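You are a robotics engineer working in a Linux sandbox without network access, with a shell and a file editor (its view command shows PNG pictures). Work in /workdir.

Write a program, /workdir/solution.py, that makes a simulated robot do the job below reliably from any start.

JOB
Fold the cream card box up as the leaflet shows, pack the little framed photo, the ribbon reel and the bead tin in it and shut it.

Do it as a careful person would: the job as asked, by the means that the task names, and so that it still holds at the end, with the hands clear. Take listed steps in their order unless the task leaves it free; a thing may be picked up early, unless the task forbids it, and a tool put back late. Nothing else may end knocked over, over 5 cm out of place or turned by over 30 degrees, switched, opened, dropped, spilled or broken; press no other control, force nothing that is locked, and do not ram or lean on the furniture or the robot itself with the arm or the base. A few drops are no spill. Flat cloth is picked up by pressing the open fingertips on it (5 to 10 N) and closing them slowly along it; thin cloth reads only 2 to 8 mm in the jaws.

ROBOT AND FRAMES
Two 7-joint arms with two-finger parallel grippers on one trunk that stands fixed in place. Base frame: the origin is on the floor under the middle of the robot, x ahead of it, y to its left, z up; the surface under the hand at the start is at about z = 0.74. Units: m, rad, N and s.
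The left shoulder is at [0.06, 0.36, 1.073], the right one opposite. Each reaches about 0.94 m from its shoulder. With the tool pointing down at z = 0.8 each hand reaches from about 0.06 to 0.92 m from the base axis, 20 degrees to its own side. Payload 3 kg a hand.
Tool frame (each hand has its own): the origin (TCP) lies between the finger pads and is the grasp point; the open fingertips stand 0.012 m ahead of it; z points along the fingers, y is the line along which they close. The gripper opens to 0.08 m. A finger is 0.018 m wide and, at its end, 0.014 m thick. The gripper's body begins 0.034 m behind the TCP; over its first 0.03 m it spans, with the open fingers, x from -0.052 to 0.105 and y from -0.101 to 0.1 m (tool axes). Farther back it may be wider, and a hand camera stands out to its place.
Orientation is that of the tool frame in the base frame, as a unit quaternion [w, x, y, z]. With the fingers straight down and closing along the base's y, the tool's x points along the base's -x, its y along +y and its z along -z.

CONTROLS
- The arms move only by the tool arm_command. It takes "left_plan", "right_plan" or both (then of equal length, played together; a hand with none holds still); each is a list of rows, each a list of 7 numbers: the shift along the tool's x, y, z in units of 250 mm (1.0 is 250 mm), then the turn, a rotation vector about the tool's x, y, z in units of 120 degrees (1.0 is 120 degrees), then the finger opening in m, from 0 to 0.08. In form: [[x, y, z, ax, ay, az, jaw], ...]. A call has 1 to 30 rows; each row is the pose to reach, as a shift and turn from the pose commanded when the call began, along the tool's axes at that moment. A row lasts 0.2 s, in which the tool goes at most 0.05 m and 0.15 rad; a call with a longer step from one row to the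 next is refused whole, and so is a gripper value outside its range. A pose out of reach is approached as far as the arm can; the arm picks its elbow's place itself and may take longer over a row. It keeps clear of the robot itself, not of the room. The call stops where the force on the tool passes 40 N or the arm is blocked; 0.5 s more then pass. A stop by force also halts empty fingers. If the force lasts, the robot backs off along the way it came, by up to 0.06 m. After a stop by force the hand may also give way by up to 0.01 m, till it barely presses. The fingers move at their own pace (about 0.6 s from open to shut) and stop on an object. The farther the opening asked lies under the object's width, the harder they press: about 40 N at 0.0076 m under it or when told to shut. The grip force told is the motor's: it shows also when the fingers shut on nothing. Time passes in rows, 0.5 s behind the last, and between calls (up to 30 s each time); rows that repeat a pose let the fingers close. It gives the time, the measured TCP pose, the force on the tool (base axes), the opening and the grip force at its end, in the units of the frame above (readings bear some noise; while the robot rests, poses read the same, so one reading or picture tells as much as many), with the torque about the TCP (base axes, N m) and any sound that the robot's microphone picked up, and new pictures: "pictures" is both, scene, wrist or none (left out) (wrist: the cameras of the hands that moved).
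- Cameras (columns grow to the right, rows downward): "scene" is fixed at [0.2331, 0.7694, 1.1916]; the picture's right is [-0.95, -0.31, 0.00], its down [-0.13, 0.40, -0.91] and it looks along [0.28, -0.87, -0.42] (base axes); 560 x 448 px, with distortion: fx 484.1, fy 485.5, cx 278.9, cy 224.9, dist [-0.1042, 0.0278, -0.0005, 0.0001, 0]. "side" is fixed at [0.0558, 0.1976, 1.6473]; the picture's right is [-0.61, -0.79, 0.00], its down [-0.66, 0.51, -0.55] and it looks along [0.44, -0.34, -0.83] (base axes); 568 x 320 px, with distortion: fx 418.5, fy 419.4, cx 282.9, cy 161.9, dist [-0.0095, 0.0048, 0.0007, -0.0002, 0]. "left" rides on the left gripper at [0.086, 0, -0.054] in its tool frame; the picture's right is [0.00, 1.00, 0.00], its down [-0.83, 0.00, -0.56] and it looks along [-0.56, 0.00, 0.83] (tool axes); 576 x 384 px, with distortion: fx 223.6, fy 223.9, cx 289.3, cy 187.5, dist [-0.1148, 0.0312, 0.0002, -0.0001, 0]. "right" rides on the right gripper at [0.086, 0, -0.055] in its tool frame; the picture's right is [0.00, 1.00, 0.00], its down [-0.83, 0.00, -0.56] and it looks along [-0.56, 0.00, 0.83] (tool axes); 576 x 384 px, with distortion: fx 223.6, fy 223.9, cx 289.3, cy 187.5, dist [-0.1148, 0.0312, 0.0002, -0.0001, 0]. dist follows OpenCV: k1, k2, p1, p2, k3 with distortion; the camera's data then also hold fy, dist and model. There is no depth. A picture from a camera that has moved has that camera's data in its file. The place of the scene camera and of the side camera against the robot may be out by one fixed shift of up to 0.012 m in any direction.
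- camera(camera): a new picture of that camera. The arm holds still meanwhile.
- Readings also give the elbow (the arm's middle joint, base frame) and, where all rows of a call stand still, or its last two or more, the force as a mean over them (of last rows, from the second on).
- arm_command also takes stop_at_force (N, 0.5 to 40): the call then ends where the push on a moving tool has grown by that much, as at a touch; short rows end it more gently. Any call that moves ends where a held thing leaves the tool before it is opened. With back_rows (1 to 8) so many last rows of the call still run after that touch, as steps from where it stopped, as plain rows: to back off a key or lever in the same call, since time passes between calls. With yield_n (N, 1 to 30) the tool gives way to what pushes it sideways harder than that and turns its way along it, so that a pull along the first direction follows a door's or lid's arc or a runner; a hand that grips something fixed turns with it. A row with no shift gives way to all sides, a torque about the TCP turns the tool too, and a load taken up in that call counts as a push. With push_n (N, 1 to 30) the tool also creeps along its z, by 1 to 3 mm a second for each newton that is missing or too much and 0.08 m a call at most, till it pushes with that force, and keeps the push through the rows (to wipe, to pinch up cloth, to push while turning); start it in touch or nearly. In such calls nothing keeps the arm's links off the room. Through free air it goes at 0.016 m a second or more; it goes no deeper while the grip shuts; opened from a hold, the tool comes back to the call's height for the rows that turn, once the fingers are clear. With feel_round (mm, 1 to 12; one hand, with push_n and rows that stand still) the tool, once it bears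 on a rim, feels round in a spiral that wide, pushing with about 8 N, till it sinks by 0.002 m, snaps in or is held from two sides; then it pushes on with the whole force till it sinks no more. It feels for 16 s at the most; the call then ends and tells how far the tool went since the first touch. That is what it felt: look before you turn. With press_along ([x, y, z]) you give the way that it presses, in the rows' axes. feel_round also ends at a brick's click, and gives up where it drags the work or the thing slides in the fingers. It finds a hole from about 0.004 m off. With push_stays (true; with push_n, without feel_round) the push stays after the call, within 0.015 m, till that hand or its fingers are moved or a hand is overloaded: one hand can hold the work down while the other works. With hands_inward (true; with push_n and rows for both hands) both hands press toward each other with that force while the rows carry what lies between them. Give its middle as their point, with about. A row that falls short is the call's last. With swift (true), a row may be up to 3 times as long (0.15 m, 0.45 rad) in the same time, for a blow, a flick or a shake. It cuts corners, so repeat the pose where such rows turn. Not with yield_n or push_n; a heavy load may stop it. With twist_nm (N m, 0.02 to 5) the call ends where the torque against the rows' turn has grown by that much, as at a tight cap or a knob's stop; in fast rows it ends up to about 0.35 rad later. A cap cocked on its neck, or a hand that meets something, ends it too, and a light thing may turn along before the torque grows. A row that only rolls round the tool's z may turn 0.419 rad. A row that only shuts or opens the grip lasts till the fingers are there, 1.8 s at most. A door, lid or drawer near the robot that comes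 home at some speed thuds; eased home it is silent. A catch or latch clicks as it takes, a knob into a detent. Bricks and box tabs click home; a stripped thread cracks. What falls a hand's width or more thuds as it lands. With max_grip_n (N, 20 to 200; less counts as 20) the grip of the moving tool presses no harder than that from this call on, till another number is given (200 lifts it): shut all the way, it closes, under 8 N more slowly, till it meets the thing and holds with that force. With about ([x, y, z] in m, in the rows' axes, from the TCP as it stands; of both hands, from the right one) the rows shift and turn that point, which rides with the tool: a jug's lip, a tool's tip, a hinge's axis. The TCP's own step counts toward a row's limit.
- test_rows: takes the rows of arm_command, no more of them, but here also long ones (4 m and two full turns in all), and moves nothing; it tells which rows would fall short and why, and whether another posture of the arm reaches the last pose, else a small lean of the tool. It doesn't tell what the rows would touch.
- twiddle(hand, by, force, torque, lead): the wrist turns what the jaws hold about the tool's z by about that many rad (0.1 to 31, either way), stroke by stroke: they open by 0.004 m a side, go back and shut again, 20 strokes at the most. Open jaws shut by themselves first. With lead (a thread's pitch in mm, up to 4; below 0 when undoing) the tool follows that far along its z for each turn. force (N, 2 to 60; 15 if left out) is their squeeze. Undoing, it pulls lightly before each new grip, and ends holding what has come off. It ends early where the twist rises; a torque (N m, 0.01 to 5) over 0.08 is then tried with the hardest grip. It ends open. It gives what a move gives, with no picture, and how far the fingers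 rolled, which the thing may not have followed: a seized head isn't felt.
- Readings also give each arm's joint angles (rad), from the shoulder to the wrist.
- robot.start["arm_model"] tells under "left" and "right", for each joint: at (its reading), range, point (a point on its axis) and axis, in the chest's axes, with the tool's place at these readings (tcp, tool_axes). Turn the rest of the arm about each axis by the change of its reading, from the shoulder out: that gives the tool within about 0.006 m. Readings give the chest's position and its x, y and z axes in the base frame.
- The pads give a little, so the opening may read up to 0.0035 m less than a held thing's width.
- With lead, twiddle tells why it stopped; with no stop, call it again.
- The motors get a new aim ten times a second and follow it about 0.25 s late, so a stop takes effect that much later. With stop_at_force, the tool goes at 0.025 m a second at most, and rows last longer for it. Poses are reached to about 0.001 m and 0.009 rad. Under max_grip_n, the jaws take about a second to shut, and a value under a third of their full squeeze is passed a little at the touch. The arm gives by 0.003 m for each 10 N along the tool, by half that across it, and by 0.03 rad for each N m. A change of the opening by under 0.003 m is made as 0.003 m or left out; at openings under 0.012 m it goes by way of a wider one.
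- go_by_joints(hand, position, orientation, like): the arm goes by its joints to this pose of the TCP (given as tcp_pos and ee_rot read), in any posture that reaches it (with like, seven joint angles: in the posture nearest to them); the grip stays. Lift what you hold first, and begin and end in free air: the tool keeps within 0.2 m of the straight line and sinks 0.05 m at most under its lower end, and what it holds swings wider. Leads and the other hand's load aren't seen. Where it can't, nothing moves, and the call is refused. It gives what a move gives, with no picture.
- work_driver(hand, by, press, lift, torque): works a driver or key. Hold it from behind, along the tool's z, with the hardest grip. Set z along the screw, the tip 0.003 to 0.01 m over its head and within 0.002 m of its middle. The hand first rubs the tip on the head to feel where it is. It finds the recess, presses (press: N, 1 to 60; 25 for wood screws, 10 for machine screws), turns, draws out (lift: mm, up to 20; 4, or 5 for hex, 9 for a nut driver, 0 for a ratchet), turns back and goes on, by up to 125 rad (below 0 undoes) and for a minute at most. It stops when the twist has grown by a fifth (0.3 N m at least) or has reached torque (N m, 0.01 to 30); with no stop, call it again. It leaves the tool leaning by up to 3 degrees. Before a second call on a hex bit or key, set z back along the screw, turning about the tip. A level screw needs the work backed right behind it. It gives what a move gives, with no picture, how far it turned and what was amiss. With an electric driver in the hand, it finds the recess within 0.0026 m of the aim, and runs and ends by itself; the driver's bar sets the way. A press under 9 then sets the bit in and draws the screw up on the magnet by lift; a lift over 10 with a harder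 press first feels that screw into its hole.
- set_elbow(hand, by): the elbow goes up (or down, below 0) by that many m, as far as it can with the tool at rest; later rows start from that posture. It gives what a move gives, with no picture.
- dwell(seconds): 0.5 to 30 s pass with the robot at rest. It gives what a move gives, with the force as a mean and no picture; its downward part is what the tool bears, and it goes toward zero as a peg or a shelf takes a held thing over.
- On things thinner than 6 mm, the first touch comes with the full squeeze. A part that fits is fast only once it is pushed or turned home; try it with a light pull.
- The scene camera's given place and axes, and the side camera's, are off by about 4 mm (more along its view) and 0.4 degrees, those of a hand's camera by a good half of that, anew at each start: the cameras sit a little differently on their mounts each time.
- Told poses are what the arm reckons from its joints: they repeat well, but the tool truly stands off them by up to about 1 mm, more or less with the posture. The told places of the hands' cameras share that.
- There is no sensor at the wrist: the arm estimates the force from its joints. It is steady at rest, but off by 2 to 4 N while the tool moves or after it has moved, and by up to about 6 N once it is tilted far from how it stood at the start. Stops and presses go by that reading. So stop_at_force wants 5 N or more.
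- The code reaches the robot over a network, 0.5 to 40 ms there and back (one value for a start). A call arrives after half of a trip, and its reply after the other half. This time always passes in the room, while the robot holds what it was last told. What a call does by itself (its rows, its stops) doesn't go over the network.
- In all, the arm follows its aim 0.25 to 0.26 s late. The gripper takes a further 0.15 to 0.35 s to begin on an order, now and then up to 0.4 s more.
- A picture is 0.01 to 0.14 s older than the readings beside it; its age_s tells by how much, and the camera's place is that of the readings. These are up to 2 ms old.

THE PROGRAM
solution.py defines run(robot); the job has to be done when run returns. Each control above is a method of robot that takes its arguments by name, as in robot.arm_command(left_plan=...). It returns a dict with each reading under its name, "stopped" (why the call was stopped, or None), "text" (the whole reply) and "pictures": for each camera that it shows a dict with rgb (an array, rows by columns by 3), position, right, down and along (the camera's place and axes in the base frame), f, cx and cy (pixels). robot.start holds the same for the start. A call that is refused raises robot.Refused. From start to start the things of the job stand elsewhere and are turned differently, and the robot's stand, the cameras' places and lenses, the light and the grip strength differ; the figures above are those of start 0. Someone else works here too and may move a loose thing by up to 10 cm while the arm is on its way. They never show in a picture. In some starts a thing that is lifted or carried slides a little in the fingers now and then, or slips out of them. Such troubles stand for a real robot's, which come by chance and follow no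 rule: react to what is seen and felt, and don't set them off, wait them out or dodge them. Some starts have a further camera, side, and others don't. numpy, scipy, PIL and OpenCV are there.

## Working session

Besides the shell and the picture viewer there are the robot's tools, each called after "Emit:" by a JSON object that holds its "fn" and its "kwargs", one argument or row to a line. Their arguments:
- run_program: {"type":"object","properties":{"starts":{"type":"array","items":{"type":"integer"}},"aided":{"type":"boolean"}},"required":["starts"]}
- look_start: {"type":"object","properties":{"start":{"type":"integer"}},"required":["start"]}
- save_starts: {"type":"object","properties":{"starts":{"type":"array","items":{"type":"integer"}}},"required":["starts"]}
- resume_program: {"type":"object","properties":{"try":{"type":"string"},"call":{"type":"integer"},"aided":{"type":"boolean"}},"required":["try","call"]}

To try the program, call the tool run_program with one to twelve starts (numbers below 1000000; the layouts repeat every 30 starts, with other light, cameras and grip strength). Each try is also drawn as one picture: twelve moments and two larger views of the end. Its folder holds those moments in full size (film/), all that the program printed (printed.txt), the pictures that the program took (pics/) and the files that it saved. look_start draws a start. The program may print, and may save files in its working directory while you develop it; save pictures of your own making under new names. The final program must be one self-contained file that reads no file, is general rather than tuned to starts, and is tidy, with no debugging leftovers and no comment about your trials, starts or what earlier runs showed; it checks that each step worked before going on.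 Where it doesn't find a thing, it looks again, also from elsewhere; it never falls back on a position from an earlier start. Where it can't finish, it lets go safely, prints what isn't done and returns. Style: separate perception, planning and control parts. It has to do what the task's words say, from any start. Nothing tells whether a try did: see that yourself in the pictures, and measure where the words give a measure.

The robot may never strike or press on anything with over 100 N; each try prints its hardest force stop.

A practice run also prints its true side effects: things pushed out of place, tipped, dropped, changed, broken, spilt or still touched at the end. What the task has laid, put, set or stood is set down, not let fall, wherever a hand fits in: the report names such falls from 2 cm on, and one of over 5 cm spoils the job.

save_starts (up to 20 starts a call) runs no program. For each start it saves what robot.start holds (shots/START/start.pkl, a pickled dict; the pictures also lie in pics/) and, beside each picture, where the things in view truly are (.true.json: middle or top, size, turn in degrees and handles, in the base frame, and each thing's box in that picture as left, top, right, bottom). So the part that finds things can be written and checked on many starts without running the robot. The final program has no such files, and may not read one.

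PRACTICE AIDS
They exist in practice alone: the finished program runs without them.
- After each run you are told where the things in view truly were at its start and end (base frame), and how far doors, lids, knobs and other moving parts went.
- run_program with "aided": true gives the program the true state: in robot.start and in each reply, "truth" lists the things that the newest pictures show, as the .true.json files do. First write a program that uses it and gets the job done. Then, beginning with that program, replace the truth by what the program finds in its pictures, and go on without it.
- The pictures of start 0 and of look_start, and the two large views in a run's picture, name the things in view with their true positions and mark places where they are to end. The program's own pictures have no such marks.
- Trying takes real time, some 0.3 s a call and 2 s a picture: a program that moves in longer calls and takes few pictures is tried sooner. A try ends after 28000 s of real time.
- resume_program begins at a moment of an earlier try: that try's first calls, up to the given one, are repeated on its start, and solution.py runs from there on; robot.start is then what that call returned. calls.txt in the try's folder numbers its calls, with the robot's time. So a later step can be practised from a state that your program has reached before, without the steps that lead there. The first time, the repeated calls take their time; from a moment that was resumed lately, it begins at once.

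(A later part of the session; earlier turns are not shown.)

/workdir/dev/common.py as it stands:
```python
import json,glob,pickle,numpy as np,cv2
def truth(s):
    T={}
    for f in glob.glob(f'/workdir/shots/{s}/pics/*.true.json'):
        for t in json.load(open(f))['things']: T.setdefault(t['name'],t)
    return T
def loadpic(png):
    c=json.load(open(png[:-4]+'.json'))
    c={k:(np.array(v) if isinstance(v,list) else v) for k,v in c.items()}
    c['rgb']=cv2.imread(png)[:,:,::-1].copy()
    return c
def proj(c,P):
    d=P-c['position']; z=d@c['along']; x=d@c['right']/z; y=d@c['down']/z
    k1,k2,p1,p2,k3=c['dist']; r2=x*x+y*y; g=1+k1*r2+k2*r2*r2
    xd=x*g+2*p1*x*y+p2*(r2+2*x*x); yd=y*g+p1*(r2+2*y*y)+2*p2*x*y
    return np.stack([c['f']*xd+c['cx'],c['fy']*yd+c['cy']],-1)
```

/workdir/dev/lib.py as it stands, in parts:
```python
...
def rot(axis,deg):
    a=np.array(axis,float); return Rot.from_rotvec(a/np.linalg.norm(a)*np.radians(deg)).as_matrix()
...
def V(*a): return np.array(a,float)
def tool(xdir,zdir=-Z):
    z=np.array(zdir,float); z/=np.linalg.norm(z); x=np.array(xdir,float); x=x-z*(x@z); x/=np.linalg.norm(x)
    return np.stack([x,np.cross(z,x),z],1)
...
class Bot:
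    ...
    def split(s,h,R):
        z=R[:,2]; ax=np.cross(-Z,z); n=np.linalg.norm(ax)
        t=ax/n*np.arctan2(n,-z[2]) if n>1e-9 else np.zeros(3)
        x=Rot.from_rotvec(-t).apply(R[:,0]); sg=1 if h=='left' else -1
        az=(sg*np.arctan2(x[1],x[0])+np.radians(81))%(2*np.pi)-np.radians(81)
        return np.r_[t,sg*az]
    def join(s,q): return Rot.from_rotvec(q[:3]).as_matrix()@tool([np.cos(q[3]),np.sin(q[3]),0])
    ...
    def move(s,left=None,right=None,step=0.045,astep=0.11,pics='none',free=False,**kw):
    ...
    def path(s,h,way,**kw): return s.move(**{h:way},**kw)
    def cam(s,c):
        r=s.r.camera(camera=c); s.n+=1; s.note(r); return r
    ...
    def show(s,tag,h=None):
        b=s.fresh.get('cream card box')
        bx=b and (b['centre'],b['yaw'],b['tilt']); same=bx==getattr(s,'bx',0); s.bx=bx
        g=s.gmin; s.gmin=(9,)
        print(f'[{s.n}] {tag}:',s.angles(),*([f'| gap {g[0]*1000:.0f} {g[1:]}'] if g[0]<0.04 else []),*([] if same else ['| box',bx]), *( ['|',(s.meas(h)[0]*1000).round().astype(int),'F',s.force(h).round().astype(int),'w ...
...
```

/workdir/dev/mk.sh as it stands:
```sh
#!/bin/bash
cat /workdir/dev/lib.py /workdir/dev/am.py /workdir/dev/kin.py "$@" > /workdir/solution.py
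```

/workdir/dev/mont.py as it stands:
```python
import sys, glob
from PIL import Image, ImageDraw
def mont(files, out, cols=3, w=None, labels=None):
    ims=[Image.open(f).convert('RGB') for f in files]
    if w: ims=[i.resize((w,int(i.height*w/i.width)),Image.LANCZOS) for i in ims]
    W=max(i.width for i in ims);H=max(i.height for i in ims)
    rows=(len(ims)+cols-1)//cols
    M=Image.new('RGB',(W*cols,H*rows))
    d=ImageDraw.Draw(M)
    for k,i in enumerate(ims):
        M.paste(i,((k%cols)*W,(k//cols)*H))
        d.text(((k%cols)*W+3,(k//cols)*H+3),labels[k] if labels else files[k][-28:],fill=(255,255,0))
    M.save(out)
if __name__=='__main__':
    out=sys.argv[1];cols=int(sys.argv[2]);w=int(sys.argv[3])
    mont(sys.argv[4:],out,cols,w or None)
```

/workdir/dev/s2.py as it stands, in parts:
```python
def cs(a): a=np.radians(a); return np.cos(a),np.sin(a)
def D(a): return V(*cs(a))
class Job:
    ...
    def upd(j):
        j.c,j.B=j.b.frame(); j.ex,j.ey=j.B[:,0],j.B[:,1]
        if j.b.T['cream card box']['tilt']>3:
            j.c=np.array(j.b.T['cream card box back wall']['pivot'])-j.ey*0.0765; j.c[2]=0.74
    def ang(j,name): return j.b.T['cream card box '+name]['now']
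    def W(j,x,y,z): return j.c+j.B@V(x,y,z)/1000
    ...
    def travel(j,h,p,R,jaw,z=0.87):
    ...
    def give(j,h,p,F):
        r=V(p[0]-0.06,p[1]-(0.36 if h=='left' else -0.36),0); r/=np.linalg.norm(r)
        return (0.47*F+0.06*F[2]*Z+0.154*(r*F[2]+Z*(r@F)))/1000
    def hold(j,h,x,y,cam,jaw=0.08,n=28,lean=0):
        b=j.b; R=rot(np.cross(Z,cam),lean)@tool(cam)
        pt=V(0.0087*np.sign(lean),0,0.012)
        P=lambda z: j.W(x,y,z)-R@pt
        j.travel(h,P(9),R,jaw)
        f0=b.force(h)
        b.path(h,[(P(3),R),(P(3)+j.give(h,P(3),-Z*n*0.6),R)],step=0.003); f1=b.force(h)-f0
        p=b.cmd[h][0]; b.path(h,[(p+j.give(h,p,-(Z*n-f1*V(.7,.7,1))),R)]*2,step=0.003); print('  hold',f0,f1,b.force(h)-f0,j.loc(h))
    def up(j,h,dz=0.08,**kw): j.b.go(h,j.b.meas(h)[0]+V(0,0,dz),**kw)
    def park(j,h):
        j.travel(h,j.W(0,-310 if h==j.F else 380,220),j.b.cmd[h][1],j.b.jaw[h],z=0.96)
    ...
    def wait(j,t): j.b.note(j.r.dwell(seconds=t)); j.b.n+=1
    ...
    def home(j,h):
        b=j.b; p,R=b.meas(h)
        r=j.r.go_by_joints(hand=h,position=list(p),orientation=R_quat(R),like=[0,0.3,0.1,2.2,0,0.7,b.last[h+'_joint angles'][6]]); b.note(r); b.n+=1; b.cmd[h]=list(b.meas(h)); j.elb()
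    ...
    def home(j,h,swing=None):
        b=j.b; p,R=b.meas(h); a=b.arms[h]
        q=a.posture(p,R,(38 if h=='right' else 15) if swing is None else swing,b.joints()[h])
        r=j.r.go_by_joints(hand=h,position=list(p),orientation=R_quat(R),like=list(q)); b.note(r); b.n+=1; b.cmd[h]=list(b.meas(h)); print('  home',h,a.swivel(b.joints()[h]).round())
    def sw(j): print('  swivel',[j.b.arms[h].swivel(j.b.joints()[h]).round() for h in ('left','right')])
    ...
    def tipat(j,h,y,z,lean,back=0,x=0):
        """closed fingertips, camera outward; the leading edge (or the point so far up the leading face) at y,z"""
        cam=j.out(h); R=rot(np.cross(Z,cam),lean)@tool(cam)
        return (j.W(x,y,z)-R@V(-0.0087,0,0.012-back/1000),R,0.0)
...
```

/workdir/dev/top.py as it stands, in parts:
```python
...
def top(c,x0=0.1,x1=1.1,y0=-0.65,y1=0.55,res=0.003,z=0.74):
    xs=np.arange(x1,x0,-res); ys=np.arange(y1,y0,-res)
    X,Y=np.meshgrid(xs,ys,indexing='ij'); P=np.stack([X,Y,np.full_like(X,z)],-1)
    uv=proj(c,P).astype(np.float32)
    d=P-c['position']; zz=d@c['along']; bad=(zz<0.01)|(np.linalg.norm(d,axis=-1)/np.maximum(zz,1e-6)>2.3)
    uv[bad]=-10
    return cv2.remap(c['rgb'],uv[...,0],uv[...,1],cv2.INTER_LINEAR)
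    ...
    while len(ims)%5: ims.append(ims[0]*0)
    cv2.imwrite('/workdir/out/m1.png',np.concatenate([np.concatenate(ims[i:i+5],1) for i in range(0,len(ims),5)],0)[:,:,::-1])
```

```bash
cd /workdir; cat > dev/lay.py <<'EOF'
import sys; sys.path.insert(0,'/workdir/dev')
from common import *
for s in range(30):
    T=truth(s); b=T['cream card box']
    o=' '.join(f"{n.split()[-1]}({T[n]['centre'][0]*1000:.0f},{T[n]['centre'][1]*1000:.0f},{T[n]['yaw']:.0f})" for n in T if not n.startswith('cream card box'))
    print(s,f"box({b['centre'][0]*1000:.0f},{b['centre'][1]*1000:.0f},{b['yaw']:.0f})",o)
print(json.dumps({k:v for k,v in truth(5).items() if not k.startswith('cream card box ')})[:2500])
EOF
python3 dev/lay.py; python3 dev/top.py scene 0 1 2 3 4 5 6 7 8 9 10 11 12 13 14; ls shots/5/pics
```

```text
0 box(522,-85,4) photo(601,257,-106) reel(454,310,-71) tin(514,-339,-103)
1 box(676,89,173) photo(755,330,-103) reel(641,355,-68) tin(670,-274,-80)
2 box(609,-3,153) photo(708,222,-86) reel(562,257,-70) tin(600,-403,-76)
3 box(627,125,175) photo(738,387,-107) reel(592,349,-89) tin(646,-232,-72)
4 box(609,97,167) photo(737,325,-92) reel(577,332,-89) tin(612,-283,-105)
5 box(512,-13,-177) photo(645,230,-71) reel(509,235,-103) tin(553,-365,-85)
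6 box(535,-15,177) photo(599,239,-127) reel(501,258,-103) tin(530,-399,-87)
7 box(496,51,-169) photo(597,273,-109) reel(396,273,-64) tin(478,-349,-82) leaflet(748,-115,-84)
8 box(543,101,168) photo(593,353,-87) reel(447,344,-88) tin(542,-287,-97) leaflet(806,-60,-105)
9 box(620,25,179) photo(667,307,-74) reel(530,287,-102) tin(608,-348,-75)
10 box(600,47,-166) photo(678,302,-98) reel(523,307,-113) tin(595,-333,-113)
11 box(474,35,-170) photo(576,297,-83) reel(399,306,-79) tin(478,-336,-67) leaflet(803,-64,-77)
12 box(610,67,-158) photo(718,311,-87) reel(566,340,-103) tin(649,-274,-71)
13 box(673,26,8) photo(779,359,-108) reel(600,403,-95) tin(669,-225,-77) base(641,-364,75)
14 box(722,93,143) photo(769,367,-88) reel(640,305,-92) tin(665,-295,-57)
15 box(602,-87,2) photo(738,277,-82) reel(590,284,-97) tin(634,-335,-109)
16 box(616,28,-160) photo(708,255,-109) reel(590,292,-67) tin(638,-343,-100)
17 box(509,38,-170) photo(580,319,-68) reel(437,266,-73) tin(463,-336,-78)
18 box(517,70,-158) photo(604,315,-101) reel(486,345,-109) tin(542,-277,-123)
19 box(620,-137,-26) photo(702,270,-70) reel(604,203,-104) tin(617,-391,-75) base(689,-524,104)
20 box(517,86,176) photo(622,358,-110) reel(463,337,-101) tin(560,-270,-74)
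21 box(633,129,-169) photo(744,376,-105) reel(565,366,-121) tin(660,-257,-79)
22 box(618,-20,-141) photo(707,216,-107) reel(588,208,-70) tin(602,-366,-85)
23 box(581,71,-179) photo(641,312,-57) reel(498,357,-94) tin(554,-293,-89) leaflet(813,-71,-97)
24 box(641,36,154) photo(730,315,-93) reel(585,292,-80) tin(612,-324,-71)
25 box(712,19,-167) photo(789,295,-106) reel(661,241,-60) tin(693,-351,-86) base(661,-485,74)
26 box(716,87,-172) photo(741,344,-96) reel(625,359,-87) tin(705,-290,-76) base(719,-435,110)
27 box(471,-179,-18) photo(597,177,-64) reel(480,178,-83) tin(553,-449,-67)
28 box(567,0,-173) photo(612,251,-79) reel(484,223,-106) tin(511,-396,-103) leaflet(855,-116,-102)
29 box(565,-57,-178) photo(652,184,-81) reel(543,192,-81) tin(596,-421,-76)
{"cream card box": {"name": "cream card box", "centre": [0.512, -0.013, 0.741], "size": [0.173, 0.153, 0.003], "yaw": -177.0, "tilt": 0, "foot_top_z": [0.74, 0.743], "box": [267, 150, 342, 211]}, "little framed photo": {"name": "little framed photo", "centre": [0.645, 0.23, 0.748], "size": [0.054, 0.074, 0.017], "yaw": -71.0, "tilt": 0, "foot_top_z": [0.74, 0.757], "box": [371, 144, 398, 166]}, "ribbon reel": {"name": "ribbon reel", "centre": [0.509, 0.235, 0.749], "size": [0.05, 0.05, 0.018], "yaw": -103.0, "tilt": 0, "foot_top_z": [0.74, 0.758], "box": [343, 126, 359, 141]}, "bead tin": {"name": "bead tin", "centre": [0.553, -0.365, 0.749], "size": [0.062, 0.042, 0.018], "yaw": -85.0, "tilt": 0, "foot_top_z": [0.74, 0.758], "box": [210, 255, 240, 286]}}
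000_left.json
000_left.png
000_left.true.json
000_right.json
000_right.png
000_right.true.json
000_scene.json
000_scene.png
000_scene.true.json
000_side.json
000_side.png
000_side.true.json
```

```bash
cd /workdir; python3 - <<'EOF'
import sys; sys.path.insert(0,'/workdir/dev')
from top import *
import os
ims=[]
for s in range(30):
    # fuse: scene, then wrist cams
    im=top(loadpic(f'/workdir/shots/{s}/pics/000_scene.png'),x0=0.2,x1=1.15,y0=-0.7,y1=0.55,res=0.004).copy()
    cv2.putText(im,str(s),(140,15),0,0.6,(255,255,0),2)
    for x in np.arange(0.3,1.15,0.1):
        for y in np.arange(-0.6,0.55,0.1): cv2.circle(im,(int((0.55-y)/0.004),int((1.15-x)/0.004)),1,(255,0,0) if abs(y)>0.01 else (0,0,255),-1)
    ims.append(im)
cv2.imwrite('/workdir/out/m1.png',np.concatenate([np.concatenate(ims[i:i+6],1) for i in range(0,30,6)],0)[:,:,::-1])
print([s for s in range(30) if os.path.exists(f'/workdir/shots/{s}/pics/000_side.png')])
EOF
```

```text
[0, 1, 2, 3, 4, 5, 6, 7, 8, 9, 10, 11, 12, 13, 14, 15, 16, 17, 18, 19, 20, 21, 22, 23, 24, 25, 26, 27, 28, 29]
```

View /workdir/out/m1.png

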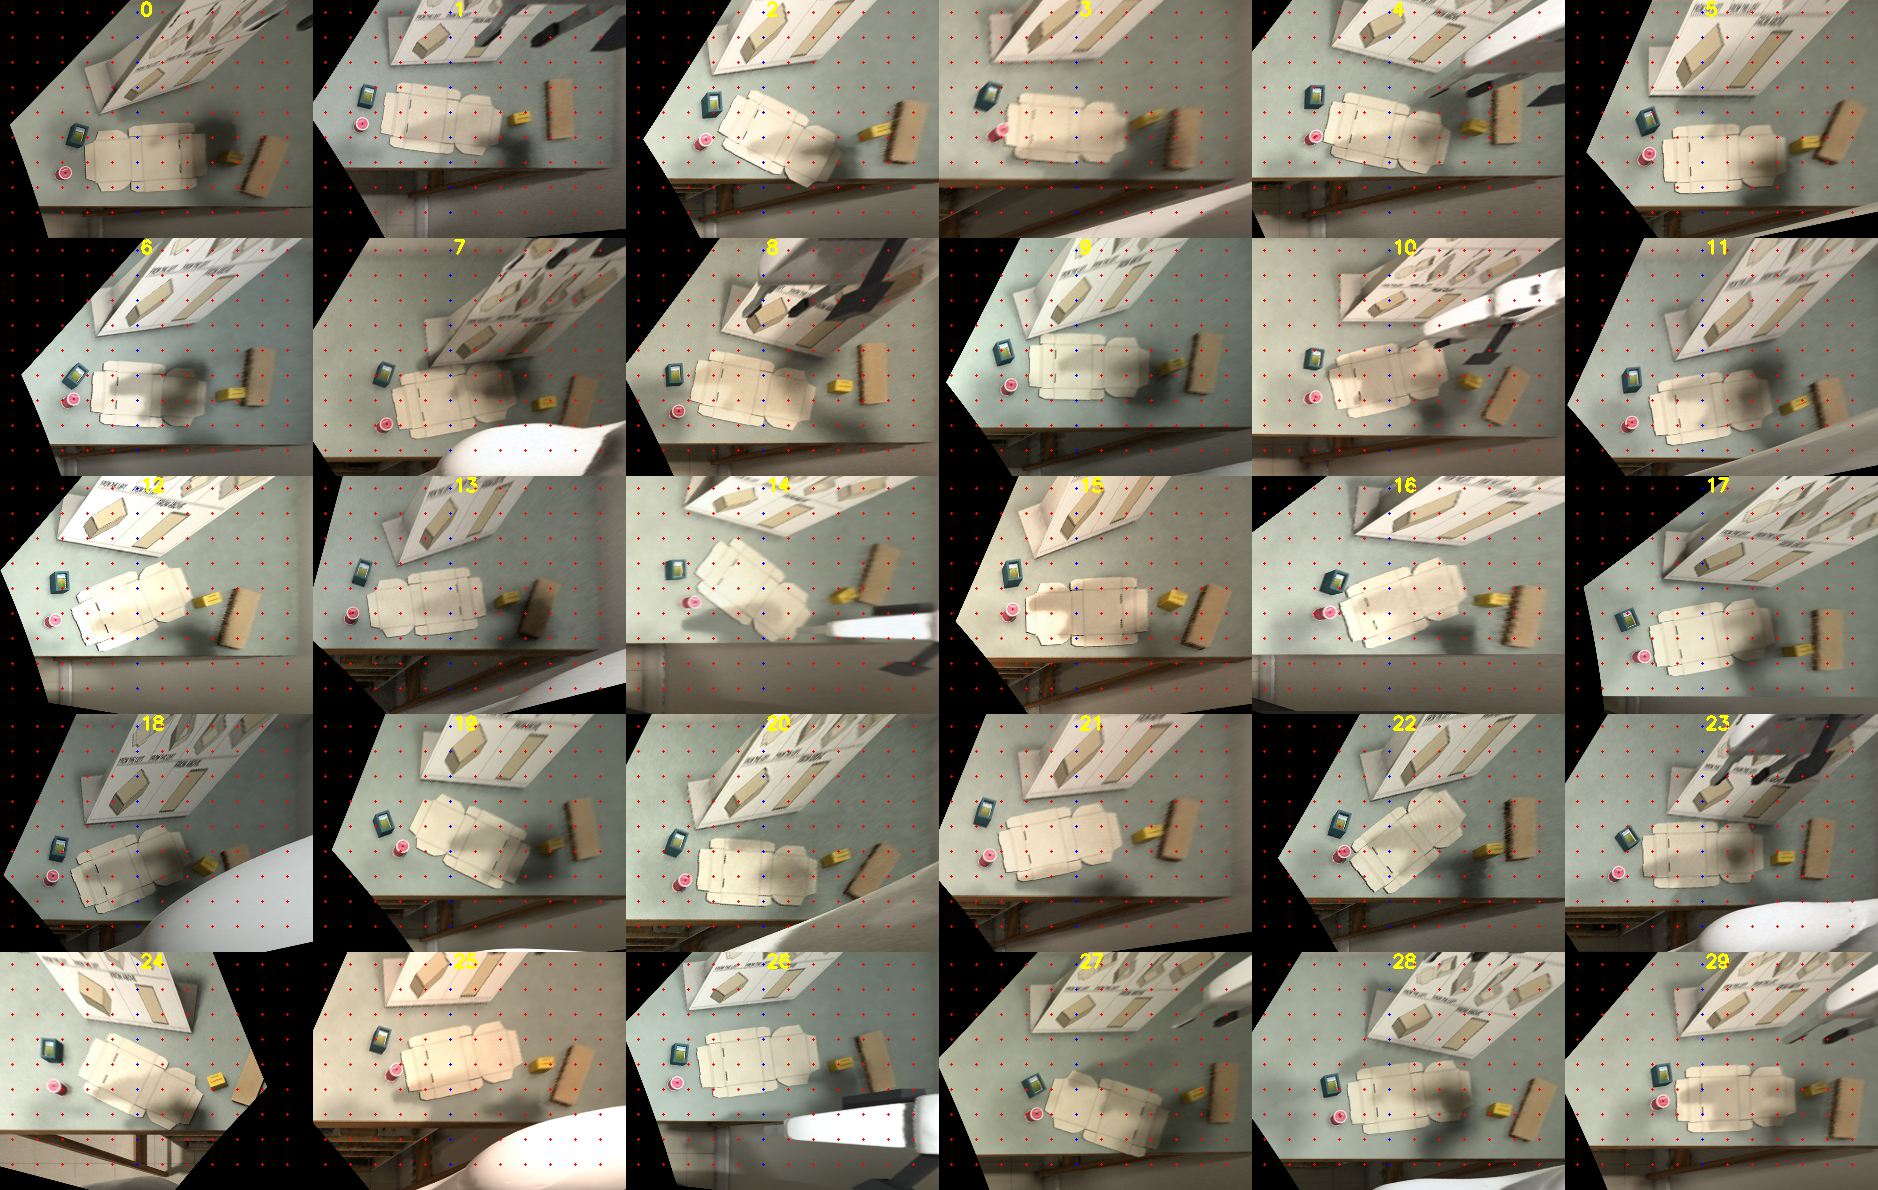

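```bash
cd /workdir; cat > dev/e6.py <<'EOF'
def run(robot):
    j=Job(robot); b=j.b
    b.cam('side'); j.upd(); b.show('start')
    h=j.F
    j.park(j.Bk)
    for n,d,turn in ((8,V(-0.03,0,0),0),(8,V(0,0,0),-10),(14,V(-0.02,-0.01,0),-10),(5,V(0.02,0.0,0),10)):
        j.upd(); j.hold(h,0,40,-j.ey,n=n); b.cam('side'); b.show('held',h)
        p,R=b.cmd[h]
        b.path(h,[(p+d,rot(Z,turn)@R)],step=0.008,astep=0.04); b.show('dragged',h)
        j.up(h,0.02); b.cam('side'); b.show('up')
        print([(n,b.T[n]['centre']) for n in ('ribbon reel','bead tin','little framed photo')])
EOF
sh dev/mk.sh dev/s2.py dev/e6.py
```

```text
(no output)
```

Emit:
{"fn": "run_program", "kwargs": {
  "starts": [10],
  "aided": true
}}

```text
start 10: the program ran to its end; ended at 31 s after 30 calls; force stops 0; side effects: none; picture: runs/062_start10/film.png
truly, at the start (base frame, m): cream card box middle [0.6, 0.047, 0.741], turned -166.0 degrees; little framed photo middle [0.678, 0.302, 0.748], turned -98.0 degrees; cream card box inside top [0.6, 0.046, 0.743], turned -166.0 degrees; ribbon reel middle [0.523, 0.307, 0.749], turned -113.0 degrees; bead tin middle [0.595, -0.333, 0.749], turned -113.0 degrees; cream card box right lid wing middle [0.549, -0.167, 0.741], turned to 0.0 degrees (shut 90.0, open 0.0); cream card box lid middle [0.645, -0.14, 0.741], turned to 0.0 degrees (shut 90.0, open 0.0); cream card box lid flap middle [0.666, -0.227, 0.741], turned to 0.0 degrees (shut 90.0, open 0.0); cream card box inner wall middle [0.564, 0.194, 0.741], turned to 0.0 degrees (shut 90.0, open 0.0); cream card box wall top middle [0.57, 0.169, 0.741], turned to -0.0 degrees (shut 90.0, open 0.0); cream card box right back ear middle [0.517, -0.074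, 0.741], turned to 0.0 degrees (shut 90.0, open 0.0); cream card box back wall middle [0.623, -0.049, 0.741], turned to -0.0 degrees (shut 90.0, open 0.0); cream card box front wall middle [0.576, 0.144, 0.741], turned to -0.0 degrees (shut 90.0, open 0.0); cream card box left lid wing middle [0.742, -0.12, 0.741], turned to 0.0 degrees (shut 90.0, open 0.0); cream card box left front ear middle [0.682, 0.172, 0.741], turned to -0.0 degrees (shut 90.0, open 0.0); cream card box right front ear middle [0.47, 0.121, 0.741], turned to -0.0 degrees (shut 90.0, open 0.0)
truly, at the end (base frame, m): cream card box middle [0.585, 0.046, 0.741], turned -167.0 degrees; little framed photo middle [0.678, 0.302, 0.748], turned -98.0 degrees; cream card box inside top [0.585, 0.045, 0.743], turned -167.0 degrees; ribbon reel middle [0.523, 0.307, 0.749], turned -113.0 degrees; bead tin middle [0.595, -0.333, 0.749], turned -113.0 degrees; cream card box back wall middle [0.607, -0.05, 0.741], turned to 0.0 degrees (shut 90.0, open 0.0); cream card box left side middle [0.691, 0.071, 0.742], turned to 0.2 degrees (shut 90.0, open 0.0); cream card box left back ear middle [0.713, -0.025, 0.742], turned to 0.2 degrees (shut 90.0, open 0.0); cream card box right side middle [0.478, 0.022, 0.742], turned to 0.1 degrees (shut 90.0, open 0.0); cream card box right back ear middle [0.501, -0.074, 0.742], turned to 0.2 degrees (shut 90.0, open 0.0); cream card box front wall middle [0.562, 0.143, 0.742], turned to 0.1 degrees (shut 90.0, open 0.0); cream card box lid middle [0.629, -0.142, 0.742], turned to 0.0 degrees (shut 90.0, open 0.0); cream card box wall top middle [0.556, 0.168, 0.742], turned to 0.0 degrees (shut 90.0, open 0.0); cream card box left lid wing middle [0.726, -0.122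, 0.742], turned to 0.0 degrees (shut 90.0, open 0.0); cream card box left front ear middle [0.668, 0.17, 0.742], turned to 0.0 degrees (shut 90.0, open 0.0); cream card box right lid wing middle [0.533, -0.167, 0.742], turned to 0.0 degrees (shut 90.0, open 0.0)
truly, parts that move: cream card box right lid wing turns from 90 (shut) to 0 (open) degrees: 0 at the start, 0 to 0 on the way, 0 at the end; cream card box lid turns from 90 (shut) to 0 (open) degrees: 0 at the start, 0 to 0 on the way, 0 at the end; cream card box lid flap turns from 90 (shut) to 0 (open) degrees: 0 at the start, 0 to 0 on the way, 0 at the end; cream card box inner wall turns from 90 (shut) to 0 (open) degrees: 0 at the start, 0 to 0 on the way, 0 at the end; cream card box wall top turns from 90 (shut) to 0 (open) degrees: -0 at the start, -0 to -0 on the way, 0 at the end; cream card box right back ear turns from 90 (shut) to 0 (open) degrees: 0 at the start, 0 to 0.2 on the way, 0.2 at the end; cream card box back wall turns from 90 (shut) to 0 (open) degrees: -0 at the start, -0 to 0.1 on the way, 0 at the end; cream card box front wall turns from 90 (shut) to 0 (open) degrees: -0 at the start, -0 to 0.1 on the way, 0.1 at the end
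[1] start:  | box ([0.6, 0.047, 0.741], -166.0, 0)
  hold [ 0.3  1.4 -1.4] [-0.1 -0.5  6. ] [1.5 0.3 8. ] [-0.  39.9 15. ]
[6] held:  | [610   8 755] F [2 2 7] w 80.0
[7] dragged:  | box ([0.588, 0.048, 0.741], -166.0, 0) | [581   8 755] F [5 1 6] w 79.5
[9] up:  | box ([0.588, 0.048, 0.742], -166.0, 0)
[('ribbon reel', [0.523, 0.307, 0.749]), ('bead tin', [0.595, -0.333, 0.749]), ('little framed photo', [0.678, 0.302, 0.748])]
  hold [ 0.7  0.8 -0.5] [ 1.1 -0.1  5.1] [0.4 0.5 7.4] [ 0.  39.8 15.3]
[13] held:  | box ([0.588, 0.048, 0.741], -166.0, 0) | [598   9 755] F [1 1 7] w 79.8
[14] dragged:  | box ([0.588, 0.049, 0.741], -167.0, 0) | [598   8 755] F [ 0 -2  7] w 80.0
[16] up: 
[('ribbon reel', [0.523, 0.307, 0.749]), ('bead tin', [0.595, -0.333, 0.749]), ('little framed photo', [0.678, 0.302, 0.748])]
  hold [ 0.1  0.4 -1.1] [-0.2  0.1 10.5] [-1.   0.7 12.6] [ 0.  39.7 15.2]
[20] held:  | [597  10 755] F [-1  1 12] w 80.0
[21] dragged:  | box ([0.577, 0.046, 0.741], -168.0, 0) | [579   1 755] F [ 4  3 10] w 79.5
[23] up: 
[('ribbon reel', [0.523, 0.307, 0.749]), ('bead tin', [0.595, -0.333, 0.749]), ('little framed photo', [0.678, 0.302, 0.748])]
  hold [ 0.1  1.2 -1.2] [-1.4  0.4  2.6] [ 0.3 -0.3  4.9] [-0.1 40.  15.1]
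[27] held:  | [585   7 755] F [0 1 4] w 79.8
[28] dragged:  | box ([0.585, 0.046, 0.741], -167.0, 0) | [604   7 755] F [-2  1  4] w 80.0
[30] up: 
[('ribbon reel', [0.523, 0.307, 0.749]), ('bead tin', [0.595, -0.333, 0.749]), ('little framed photo', [0.678, 0.302, 0.748])]
```

```bash
cd /workdir; cat > dev/e6.py <<'EOF'
def run(robot):
    j=Job(robot); b=j.b; F,K=j.F,j.Bk
    b.cam('side'); j.upd(); j.park(j.F); j.park(j.Bk); j.home(j.F,20); j.home(j.Bk,30)
    B0=j.ang('back wall'); R0=tool(j.near*j.ex); sg=np.sign(R0[:,1]@-j.ey)
    def hand(q,th,jaw,off):
        R=rot(j.ex,-th)@R0
        return (j.W(0,*q)-R@V(0,sg*off/1000,0.012),R,jaw/1000)
    def on(B,L,r,th=50,jaw=0,gap=0):
        q=V(76.5,1.5)+45.2*D(B)+r*D(B+L)+(1.5+gap)*D(B+L-90)
        return hand(q,th,jaw,jaw/2+np.interp(180-B-L-th,[-3,3],[0,13]))
    def span(o,y=78.5):
        return hand(V(y,36),o+np.degrees(np.arcsin(0.155*cs(o)[0])),80,-40)
    j.travel(F,*j.tipat(F,-90,38,35)); b.path(F,[j.tipat(F,-78.5,38,35)],step=0.01,free=True); b.show('stop',F)
    p,R,_=on(B0,0,132,gap=12); j.travel(K,p+j.ey*0.025,R,0.0,z=0.95); b.show('behind',K)
    b.path(K,[on(B0,0,132,gap=12)]+[on(a,0,130) for a in np.linspace(B0,88,10)]); b.show('lid up',K); j.sw()
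    b.path(K,[on(88,10,128,jaw=20),on(88,20,120,jaw=50),on(88,30,105,jaw=80)]); b.show('over',K)
    b.path(K,[on(86,40,88,jaw=80),span(43,86)],step=0.015); b.show('span',K)
    b.path(K,[span(42)],step=0.005); b.show('wall',K)
    b.path(K,[span(32),span(22)]); b.show('22',K); j.sw()
    def fl(o,phi,r=22,gap=0,n=0):
        q=V(76.5,46.7)+142.9*D(180-o)+r*D(180-o+phi)+(1.5+gap)*D(90-o+phi); p,R,_=j.tipat(F,*q,25); return (p+j.give(F,p,n*j.ey),R,0.0)
    b.path(F,[j.tipat(F,-110,40,35),j.tipat(F,-110,95,30),fl(22,60,gap=12,r=25)],step=0.02); b.show('at',F)
    b.path(F,[fl(*a) for a in ((22,60),(22,75,22,0,1),(22,85,22,0,2),(22,93,22,0,3),(21,99,22,0,4))],step=0.004); b.show('in',F)
    b.move(**{F:[fl(o,99,n=4) for o in (17,13)],K:[span(o) for o in (17,13)]},step=0.004,astep=0.03); b.show(13,K)
    b.path(F,[j.tipat(F,-95,66,25),j.tipat(F,-170,90,25)],step=0.02); b.show('away',F)
    for o in (7,3,0,-2): b.path(K,[span(o)],astep=0.05); b.show(o,K)
    j.wait(8); j.sw()
    p,R=b.cmd[K]; b.path(K,[(p+j.ey*0.005+Z*0.003,R),(p+j.ey*0.012+Z*0.05,R)],step=0.003); b.show('K off')
    j.wait(10); b.cam('side'); b.show('end')
EOF
sh dev/mk.sh dev/s2.py dev/e6.py; tail -5 runs/055_start5/calls.txt | cut -c1-150
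```

```text
186 474.4 s arm_command
187 478.1 s arm_command
188 478.1 s camera
189 481.0 s go_by_joints
190 482.3 s go_by_joints
```

Emit:
{"fn": "resume_program", "kwargs": {
  "try": "runs/055_start5",
  "call": 190,
  "aided": true
}}

```text
start 5: the program ran to its end; ended at 538 s after 25 calls; force stops 0; side effects: none; picture: runs/063_start5/film.png
truly, at the start (base frame, m): cream card box middle [0.512, -0.013, 0.741], turned -177.0 degrees; little framed photo middle [0.645, 0.23, 0.748], turned -71.0 degrees; cream card box inside top [0.512, -0.014, 0.743], turned -177.0 degrees; ribbon reel middle [0.509, 0.235, 0.749], turned -103.0 degrees; bead tin middle [0.553, -0.365, 0.749], turned -85.0 degrees; cream card box lid middle [0.521, -0.206, 0.741], turned to 0.0 degrees (shut 90.0, open 0.0); cream card box right lid wing middle [0.422, -0.213, 0.741], turned to 0.0 degrees (shut 90.0, open 0.0); cream card box back wall middle [0.516, -0.112, 0.741], turned to -0.0 degrees (shut 90.0, open 0.0); cream card box lid flap middle [0.525, -0.295, 0.741], turned to 0.0 degrees (shut 90.0, open 0.0); cream card box right back ear middle [0.408, -0.117, 0.741], turned to 0.0 degrees (shut 90.0, open 0.0); cream card box left front ear middle [0.616, 0.094, 0.741], turned to -0.0 degrees (shut 90.0, open 0.0); cream card box inner wall middle [0.504, 0.138, 0.741], turned to 0.0 degrees (shut 90.0, open 0.0); cream card box left lid wing middle [0.62, -0.204, 0.741], turned to 0.0 degrees (shut 90.0, open 0.0); cream card box wall top middle [0.506, 0.112, 0.741], turned to -0.0 degrees (shut 90.0, open 0.0); cream card box front wall middle [0.507, 0.086, 0.741], turned to -0.0 degrees (shut 90.0, open 0.0); cream card box left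 back ear middle [0.625, -0.106, 0.741], turned to 0.0 degrees (shut 90.0, open 0.0)
truly, at the end (base frame, m): cream card box middle [0.508, -0.01, 0.741], turned -178.0 degrees; little framed photo middle [0.54, 0.01, 0.751], turned 2.0 degrees; cream card box inside top [0.508, -0.012, 0.743], turned -178.0 degrees; ribbon reel middle [0.486, -0.044, 0.752], turned -103.0 degrees; bead tin middle [0.47, 0.016, 0.752], turned -88.0 degrees; cream card box lid middle [0.508, -0.017, 0.786], turned to 92.9 degrees (shut 90.0, open 0.0); cream card box back wall middle [0.511, -0.087, 0.764], turned to 87.3 degrees (shut 90.0, open 0.0); cream card box right back ear middle [0.45, -0.085, 0.764], turned to 90.3 degrees (shut 90.0, open 0.0); cream card box left back ear middle [0.572, -0.08, 0.764], turned to 90.2 degrees (shut 90.0, open 0.0); cream card box wall top middle [0.505, 0.064, 0.787], turned to 84.5 degrees (shut 90.0, open 0.0); cream card box right lid wing middle [0.428, -0.017, 0.769], turned to 93.7 degrees (shut 90.0, open 0.0); cream card box left lid wing middle [0.589, -0.011, 0.769], turned to 94.4 degrees (shut 90.0, open 0.0); cream card box front wall middle [0.505, 0.067, 0.764], turned to 89.4 degrees (shut 90.0, open 0.0); cream card box right side middle [0.421, -0.013, 0.764], turned to 89.2 degrees (shut 90.0, open 0.0); cream card box left side middle [0.595, -0.006, 0.764], turned to 89.2 degrees (shut 90.0, open 0.0); cream card box inner wall middle [0.505, 0.06, 0.765], turned to 94.6 degrees (shut 90.0, open 0.0)
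truly, parts that move: cream card box lid turns from 90 (shut) to 0 (open) degrees: 0 at the start, -0.7 to 92.9 on the way, 92.9 at the end; cream card box right lid wing turns from 90 (shut) to 0 (open) degrees: 0 at the start, 0 to 93.7 on the way, 93.7 at the end; cream card box back wall turns from 90 (shut) to 0 (open) degrees: -0 at the start, -0 to 90.6 on the way, 87.3 at the end; cream card box lid flap turns from 90 (shut) to 0 (open) degrees: 0 at the start, 0 to 104.2 on the way, 88.8 at the end; cream card box right back ear turns from 90 (shut) to 0 (open) degrees: 0 at the start, 0 to 93 on the way, 90.3 at the end; cream card box left front ear turns from 90 (shut) to 0 (open) degrees: -0 at the start, -0 to -0 on the way, -0 at the end; cream card box inner wall turns from 90 (shut) to 0 (open) degrees: 0 at the start, 0 to 94.6 on the way, 94.6 at the end; cream card box left lid wing turns from 90 (shut) to 0 (open) degrees: 0 at the start, 0 to 94.4 on the way, 94.4 at the end
  home left 19.0
  home right 27.0
[7] stop: Rs=89 Ls=89 RBe=92 LBe=91 F=89 T=85 I=94 B=40 Fl=74 | box ([0.508, -0.012, 0.741], -178.0, 0) | [505  81 783] F [0 1 2] w 0.0
[8] behind: Rs=89 Ls=89 RBe=92 LBe=91 F=89 T=85 I=94 Fl=74 Rw=94 Lw=94 | box ([0.508, -0.013, 0.741], -178.0, 0) | [ 517 -273  843] F [-2  0 -1] w 0.0
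[9] lid up: Rs=89 Ls=89 RBe=92 F=89 T=85 I=94 B=85 L=5 Fl=74 Rw=94 Lw=94 | box ([0.508, -0.012, 0.742], -178.0, 0) | [ 512 -112  914] F [0 0 0] w 0.0
  swivel [np.float64(37.0), np.float64(71.0)]
[10] over: Ls=89 RBe=92 LBe=91 F=89 T=85 I=94 B=91 L=27 Fl=74 Rw=94 Lw=94 | box ([0.508, -0.012, 0.741], -178.0, 0) | [510 -84 848] F [-1 -1  1] w 80.0
[11] span: Rs=89 RBe=92 LBe=91 F=89 T=84 I=95 B=91 L=41 Fl=74 Rw=94 Lw=94 | [510 -81 815] F [-2  0  2] w 80.0
[12] wall: Rs=89 RBe=92 LBe=91 F=89 T=84 I=95 B=91 L=46 Fl=74 Rw=94 Lw=94 | box ([0.509, -0.012, 0.742], -178.0, 0) | [510 -72 815] F [-1 -1  0] w 79.8
[13] 22: Rs=89 RBe=92 LBe=92 F=89 T=84 I=95 B=91 L=66 Fl=74 Rw=94 Lw=94 | box ([0.508, -0.012, 0.741], -178.0, 0) | [509 -62 808] F [-1 -2  2] w 80.0
  swivel [np.float64(37.0), np.float64(48.0)]
[14] at: Rs=89 RBe=92 LBe=92 F=89 T=84 I=95 B=91 L=65 Fl=74 Rw=94 Lw=94 | box ([0.508, -0.011, 0.741], -178.0, 0) | [505  86 842] F [ 0 -1  2] w 0.0
[15] in: Rs=89 RBe=92 LBe=92 F=89 T=84 I=95 B=90 L=66 Fl=104 Rw=94 Lw=94 | gap 39 (17, 26) | [505  63 824] F [0 2 2] w 0.0
[16] 13: Rs=89 RBe=92 LBe=92 F=89 T=84 I=95 B=89 L=77 Fl=104 Rw=94 Lw=94 | gap 24 (17, 26) | [509 -57 803] F [-1 -2  1] w 80.0
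[17] away: Rs=89 Ls=89 RBe=92 LBe=92 T=84 I=95 B=89 L=77 Fl=95 Rw=94 Lw=94 | [501 172 837] F [-1 -1  1] w 0.0
[18] 7: Rs=89 Ls=89 RBe=92 LBe=92 T=84 I=95 B=90 L=82 Fl=95 Rw=94 Lw=94 | box ([0.508, -0.01, 0.741], -178.0, 0) | [509 -54 800] F [-2 -2  2] w 79.8
[19] 3: Rs=89 Ls=89 RBe=92 LBe=92 T=84 I=95 B=88 L=87 Fl=92 Rw=94 Lw=94 | [509 -54 797] F [-1 -2  0] w 79.8
[20] 0: Rs=89 Ls=89 RBe=93 LBe=92 T=84 I=95 B=89 L=90 Fl=90 Rw=94 Lw=94 | [509 -52 795] F [-1 -1  0] w 79.8
[21] -2: Rs=89 Ls=89 RBe=93 LBe=92 T=84 I=95 B=90 L=91 Fl=89 Rw=94 Lw=94 | [509 -51 794] F [-2 -2  4] w 80.0
  swivel [np.float64(26.0), np.float64(40.0)]
[23] K off: Rs=89 Ls=89 RBe=90 LBe=90 F=89 T=84 I=95 B=87 L=93 Rw=94 Lw=94
[25] end: Rs=89 Ls=89 RBe=90 LBe=90 F=89 T=84 I=95 B=87 L=93 Rw=94 Lw=94
```

```bash
cd /workdir; python3 dev/mont.py out/m1.png 4 480 $(for s in 0 7 9 12 14 18 24 25; do echo shots/$s/pics/000_left.png shots/$s/pics/000_right.png; done); python3 - <<'EOF'
import pickle,numpy as np
np.set_printoptions(precision=3,suppress=True,linewidth=200)
for s in range(0,30,3):
    d=pickle.load(open(f'/workdir/shots/{s}/start.pkl','rb'))
    print(s,d['left_tcp_pos'],d['left_ee_rot'],d['right_tcp_pos'],d['right_ee_rot'],d['chest position'],d['chest axes'][0])
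print(d.keys()); print({k:(v if k!='rgb' else v.shape) for k,v in d['pictures']['left'].items()})
EOF
```

```text
0 [0.592, 0.1938, 1.0025] [0.0, -0.001, 1.0, 0.0] [0.5961, -0.2216, 1.0299] [0.0, 0.0, 1.0, 0.0] [-0.0001, -0.0, 1.0731] [1.0, 0.0004, 0.0]
3 [0.4639, 0.3913, 1.0311] [0.001, 0.001, 1.0, 0.001] [0.5978, -0.1507, 1.0591] [0.0, -0.001, 1.0, 0.0] [0.0001, 0.0, 1.073] [1.0, 0.0004, 0.0]
6 [0.486, 0.1721, 0.9902] [-0.001, 0.0, 1.0, 0.0] [0.5931, -0.1935, 0.9957] [0.0, 0.0, 1.0, 0.0] [0.0001, 0.0002, 1.0731] [1.0, 0.0004, 0.0]
9 [0.5363, 0.2253, 1.059] [0.0, -0.001, 1.0, -0.001] [0.5891, -0.2093, 1.053] [0.0, -0.001, 1.0, 0.0] [-0.0001, -0.0, 1.073] [1.0, 0.0004, 0.0]
12 [0.4878, 0.3172, 1.0808] [0.0, 0.002, 1.0, 0.002] [0.5306, -0.1614, 1.0794] [0.0, 0.0, 1.0, 0.0] [-0.0001, -0.0001, 1.0731] [1.0, 0.0004, 0.0]
15 [0.5631, 0.2859, 1.0023] [0.0, 0.0, 1.0, 0.0] [0.5257, -0.2196, 1.0572] [0.0, 0.0, 1.0, 0.0] [-0.0, -0.0001, 1.0731] [1.0, 0.0, 0.0]
18 [0.4392, 0.3176, 1.0358] [0.0, -0.001, 1.0, 0.0] [0.5586, -0.1036, 1.0651] [0.0, 0.0, 1.0, 0.0] [-0.0001, 0.0, 1.0731] [1.0, 0.0004, 0.0]
21 [0.4417, 0.3313, 0.9964] [0.0, -0.001, 1.0, 0.0] [0.4786, -0.0781, 1.0544] [0.0, -0.001, 1.0, 0.0] [0.0001, 0.0001, 1.0731] [1.0, 0.0004, 0.0]
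24 [0.5131, 0.2532, 0.9924] [0.0, -0.001, 1.0, 0.0] [0.5118, -0.1381, 1.0405] [0.0, 0.0, 1.0, 0.0] [0.0001, -0.0002, 1.0731] [1.0, 0.0004, 0.0]
27 [0.5314, 0.1313, 1.0143] [-0.001, 0.0, 1.0, 0.0] [0.4888, -0.3422, 1.0582] [0.0, 0.0, 1.0, 0.0] [-0.0, -0.0001, 1.0731] [1.0, 0.0, 0.0]
dict_keys(['stopped', 'text', 'clock', 'left_tcp_pos', 'left_ee_rot', 'left_contact_force', 'left_moment', 'left_width', 'left_grasp_force', 'left_joint angles', 'left_elbow', 'right_tcp_pos', 'right_ee_rot', 'right_contact_force', 'right_moment', 'right_width', 'right_grasp_force', 'right_joint angles', 'right_elbow', 'chest position', 'chest axes', 'pictures', 'arm_model'])
{'position': array([0.445, 0.133, 1.069]), 'right': array([-0.001,  1.   , -0.002]), 'down': array([0.828, 0.002, 0.56 ]), 'along': array([ 0.56 , -0.001, -0.828]), 'f': 223.6, 'cx': 289.3, 'cy': 187.5, 'fy': 223.9, 'dist': array([-0.115,  0.031,  0.   , -0.   ,  0.   ]), 'model': 'radial', 'age_s': 0.043, 'rgb': (384, 576, 3)}
```

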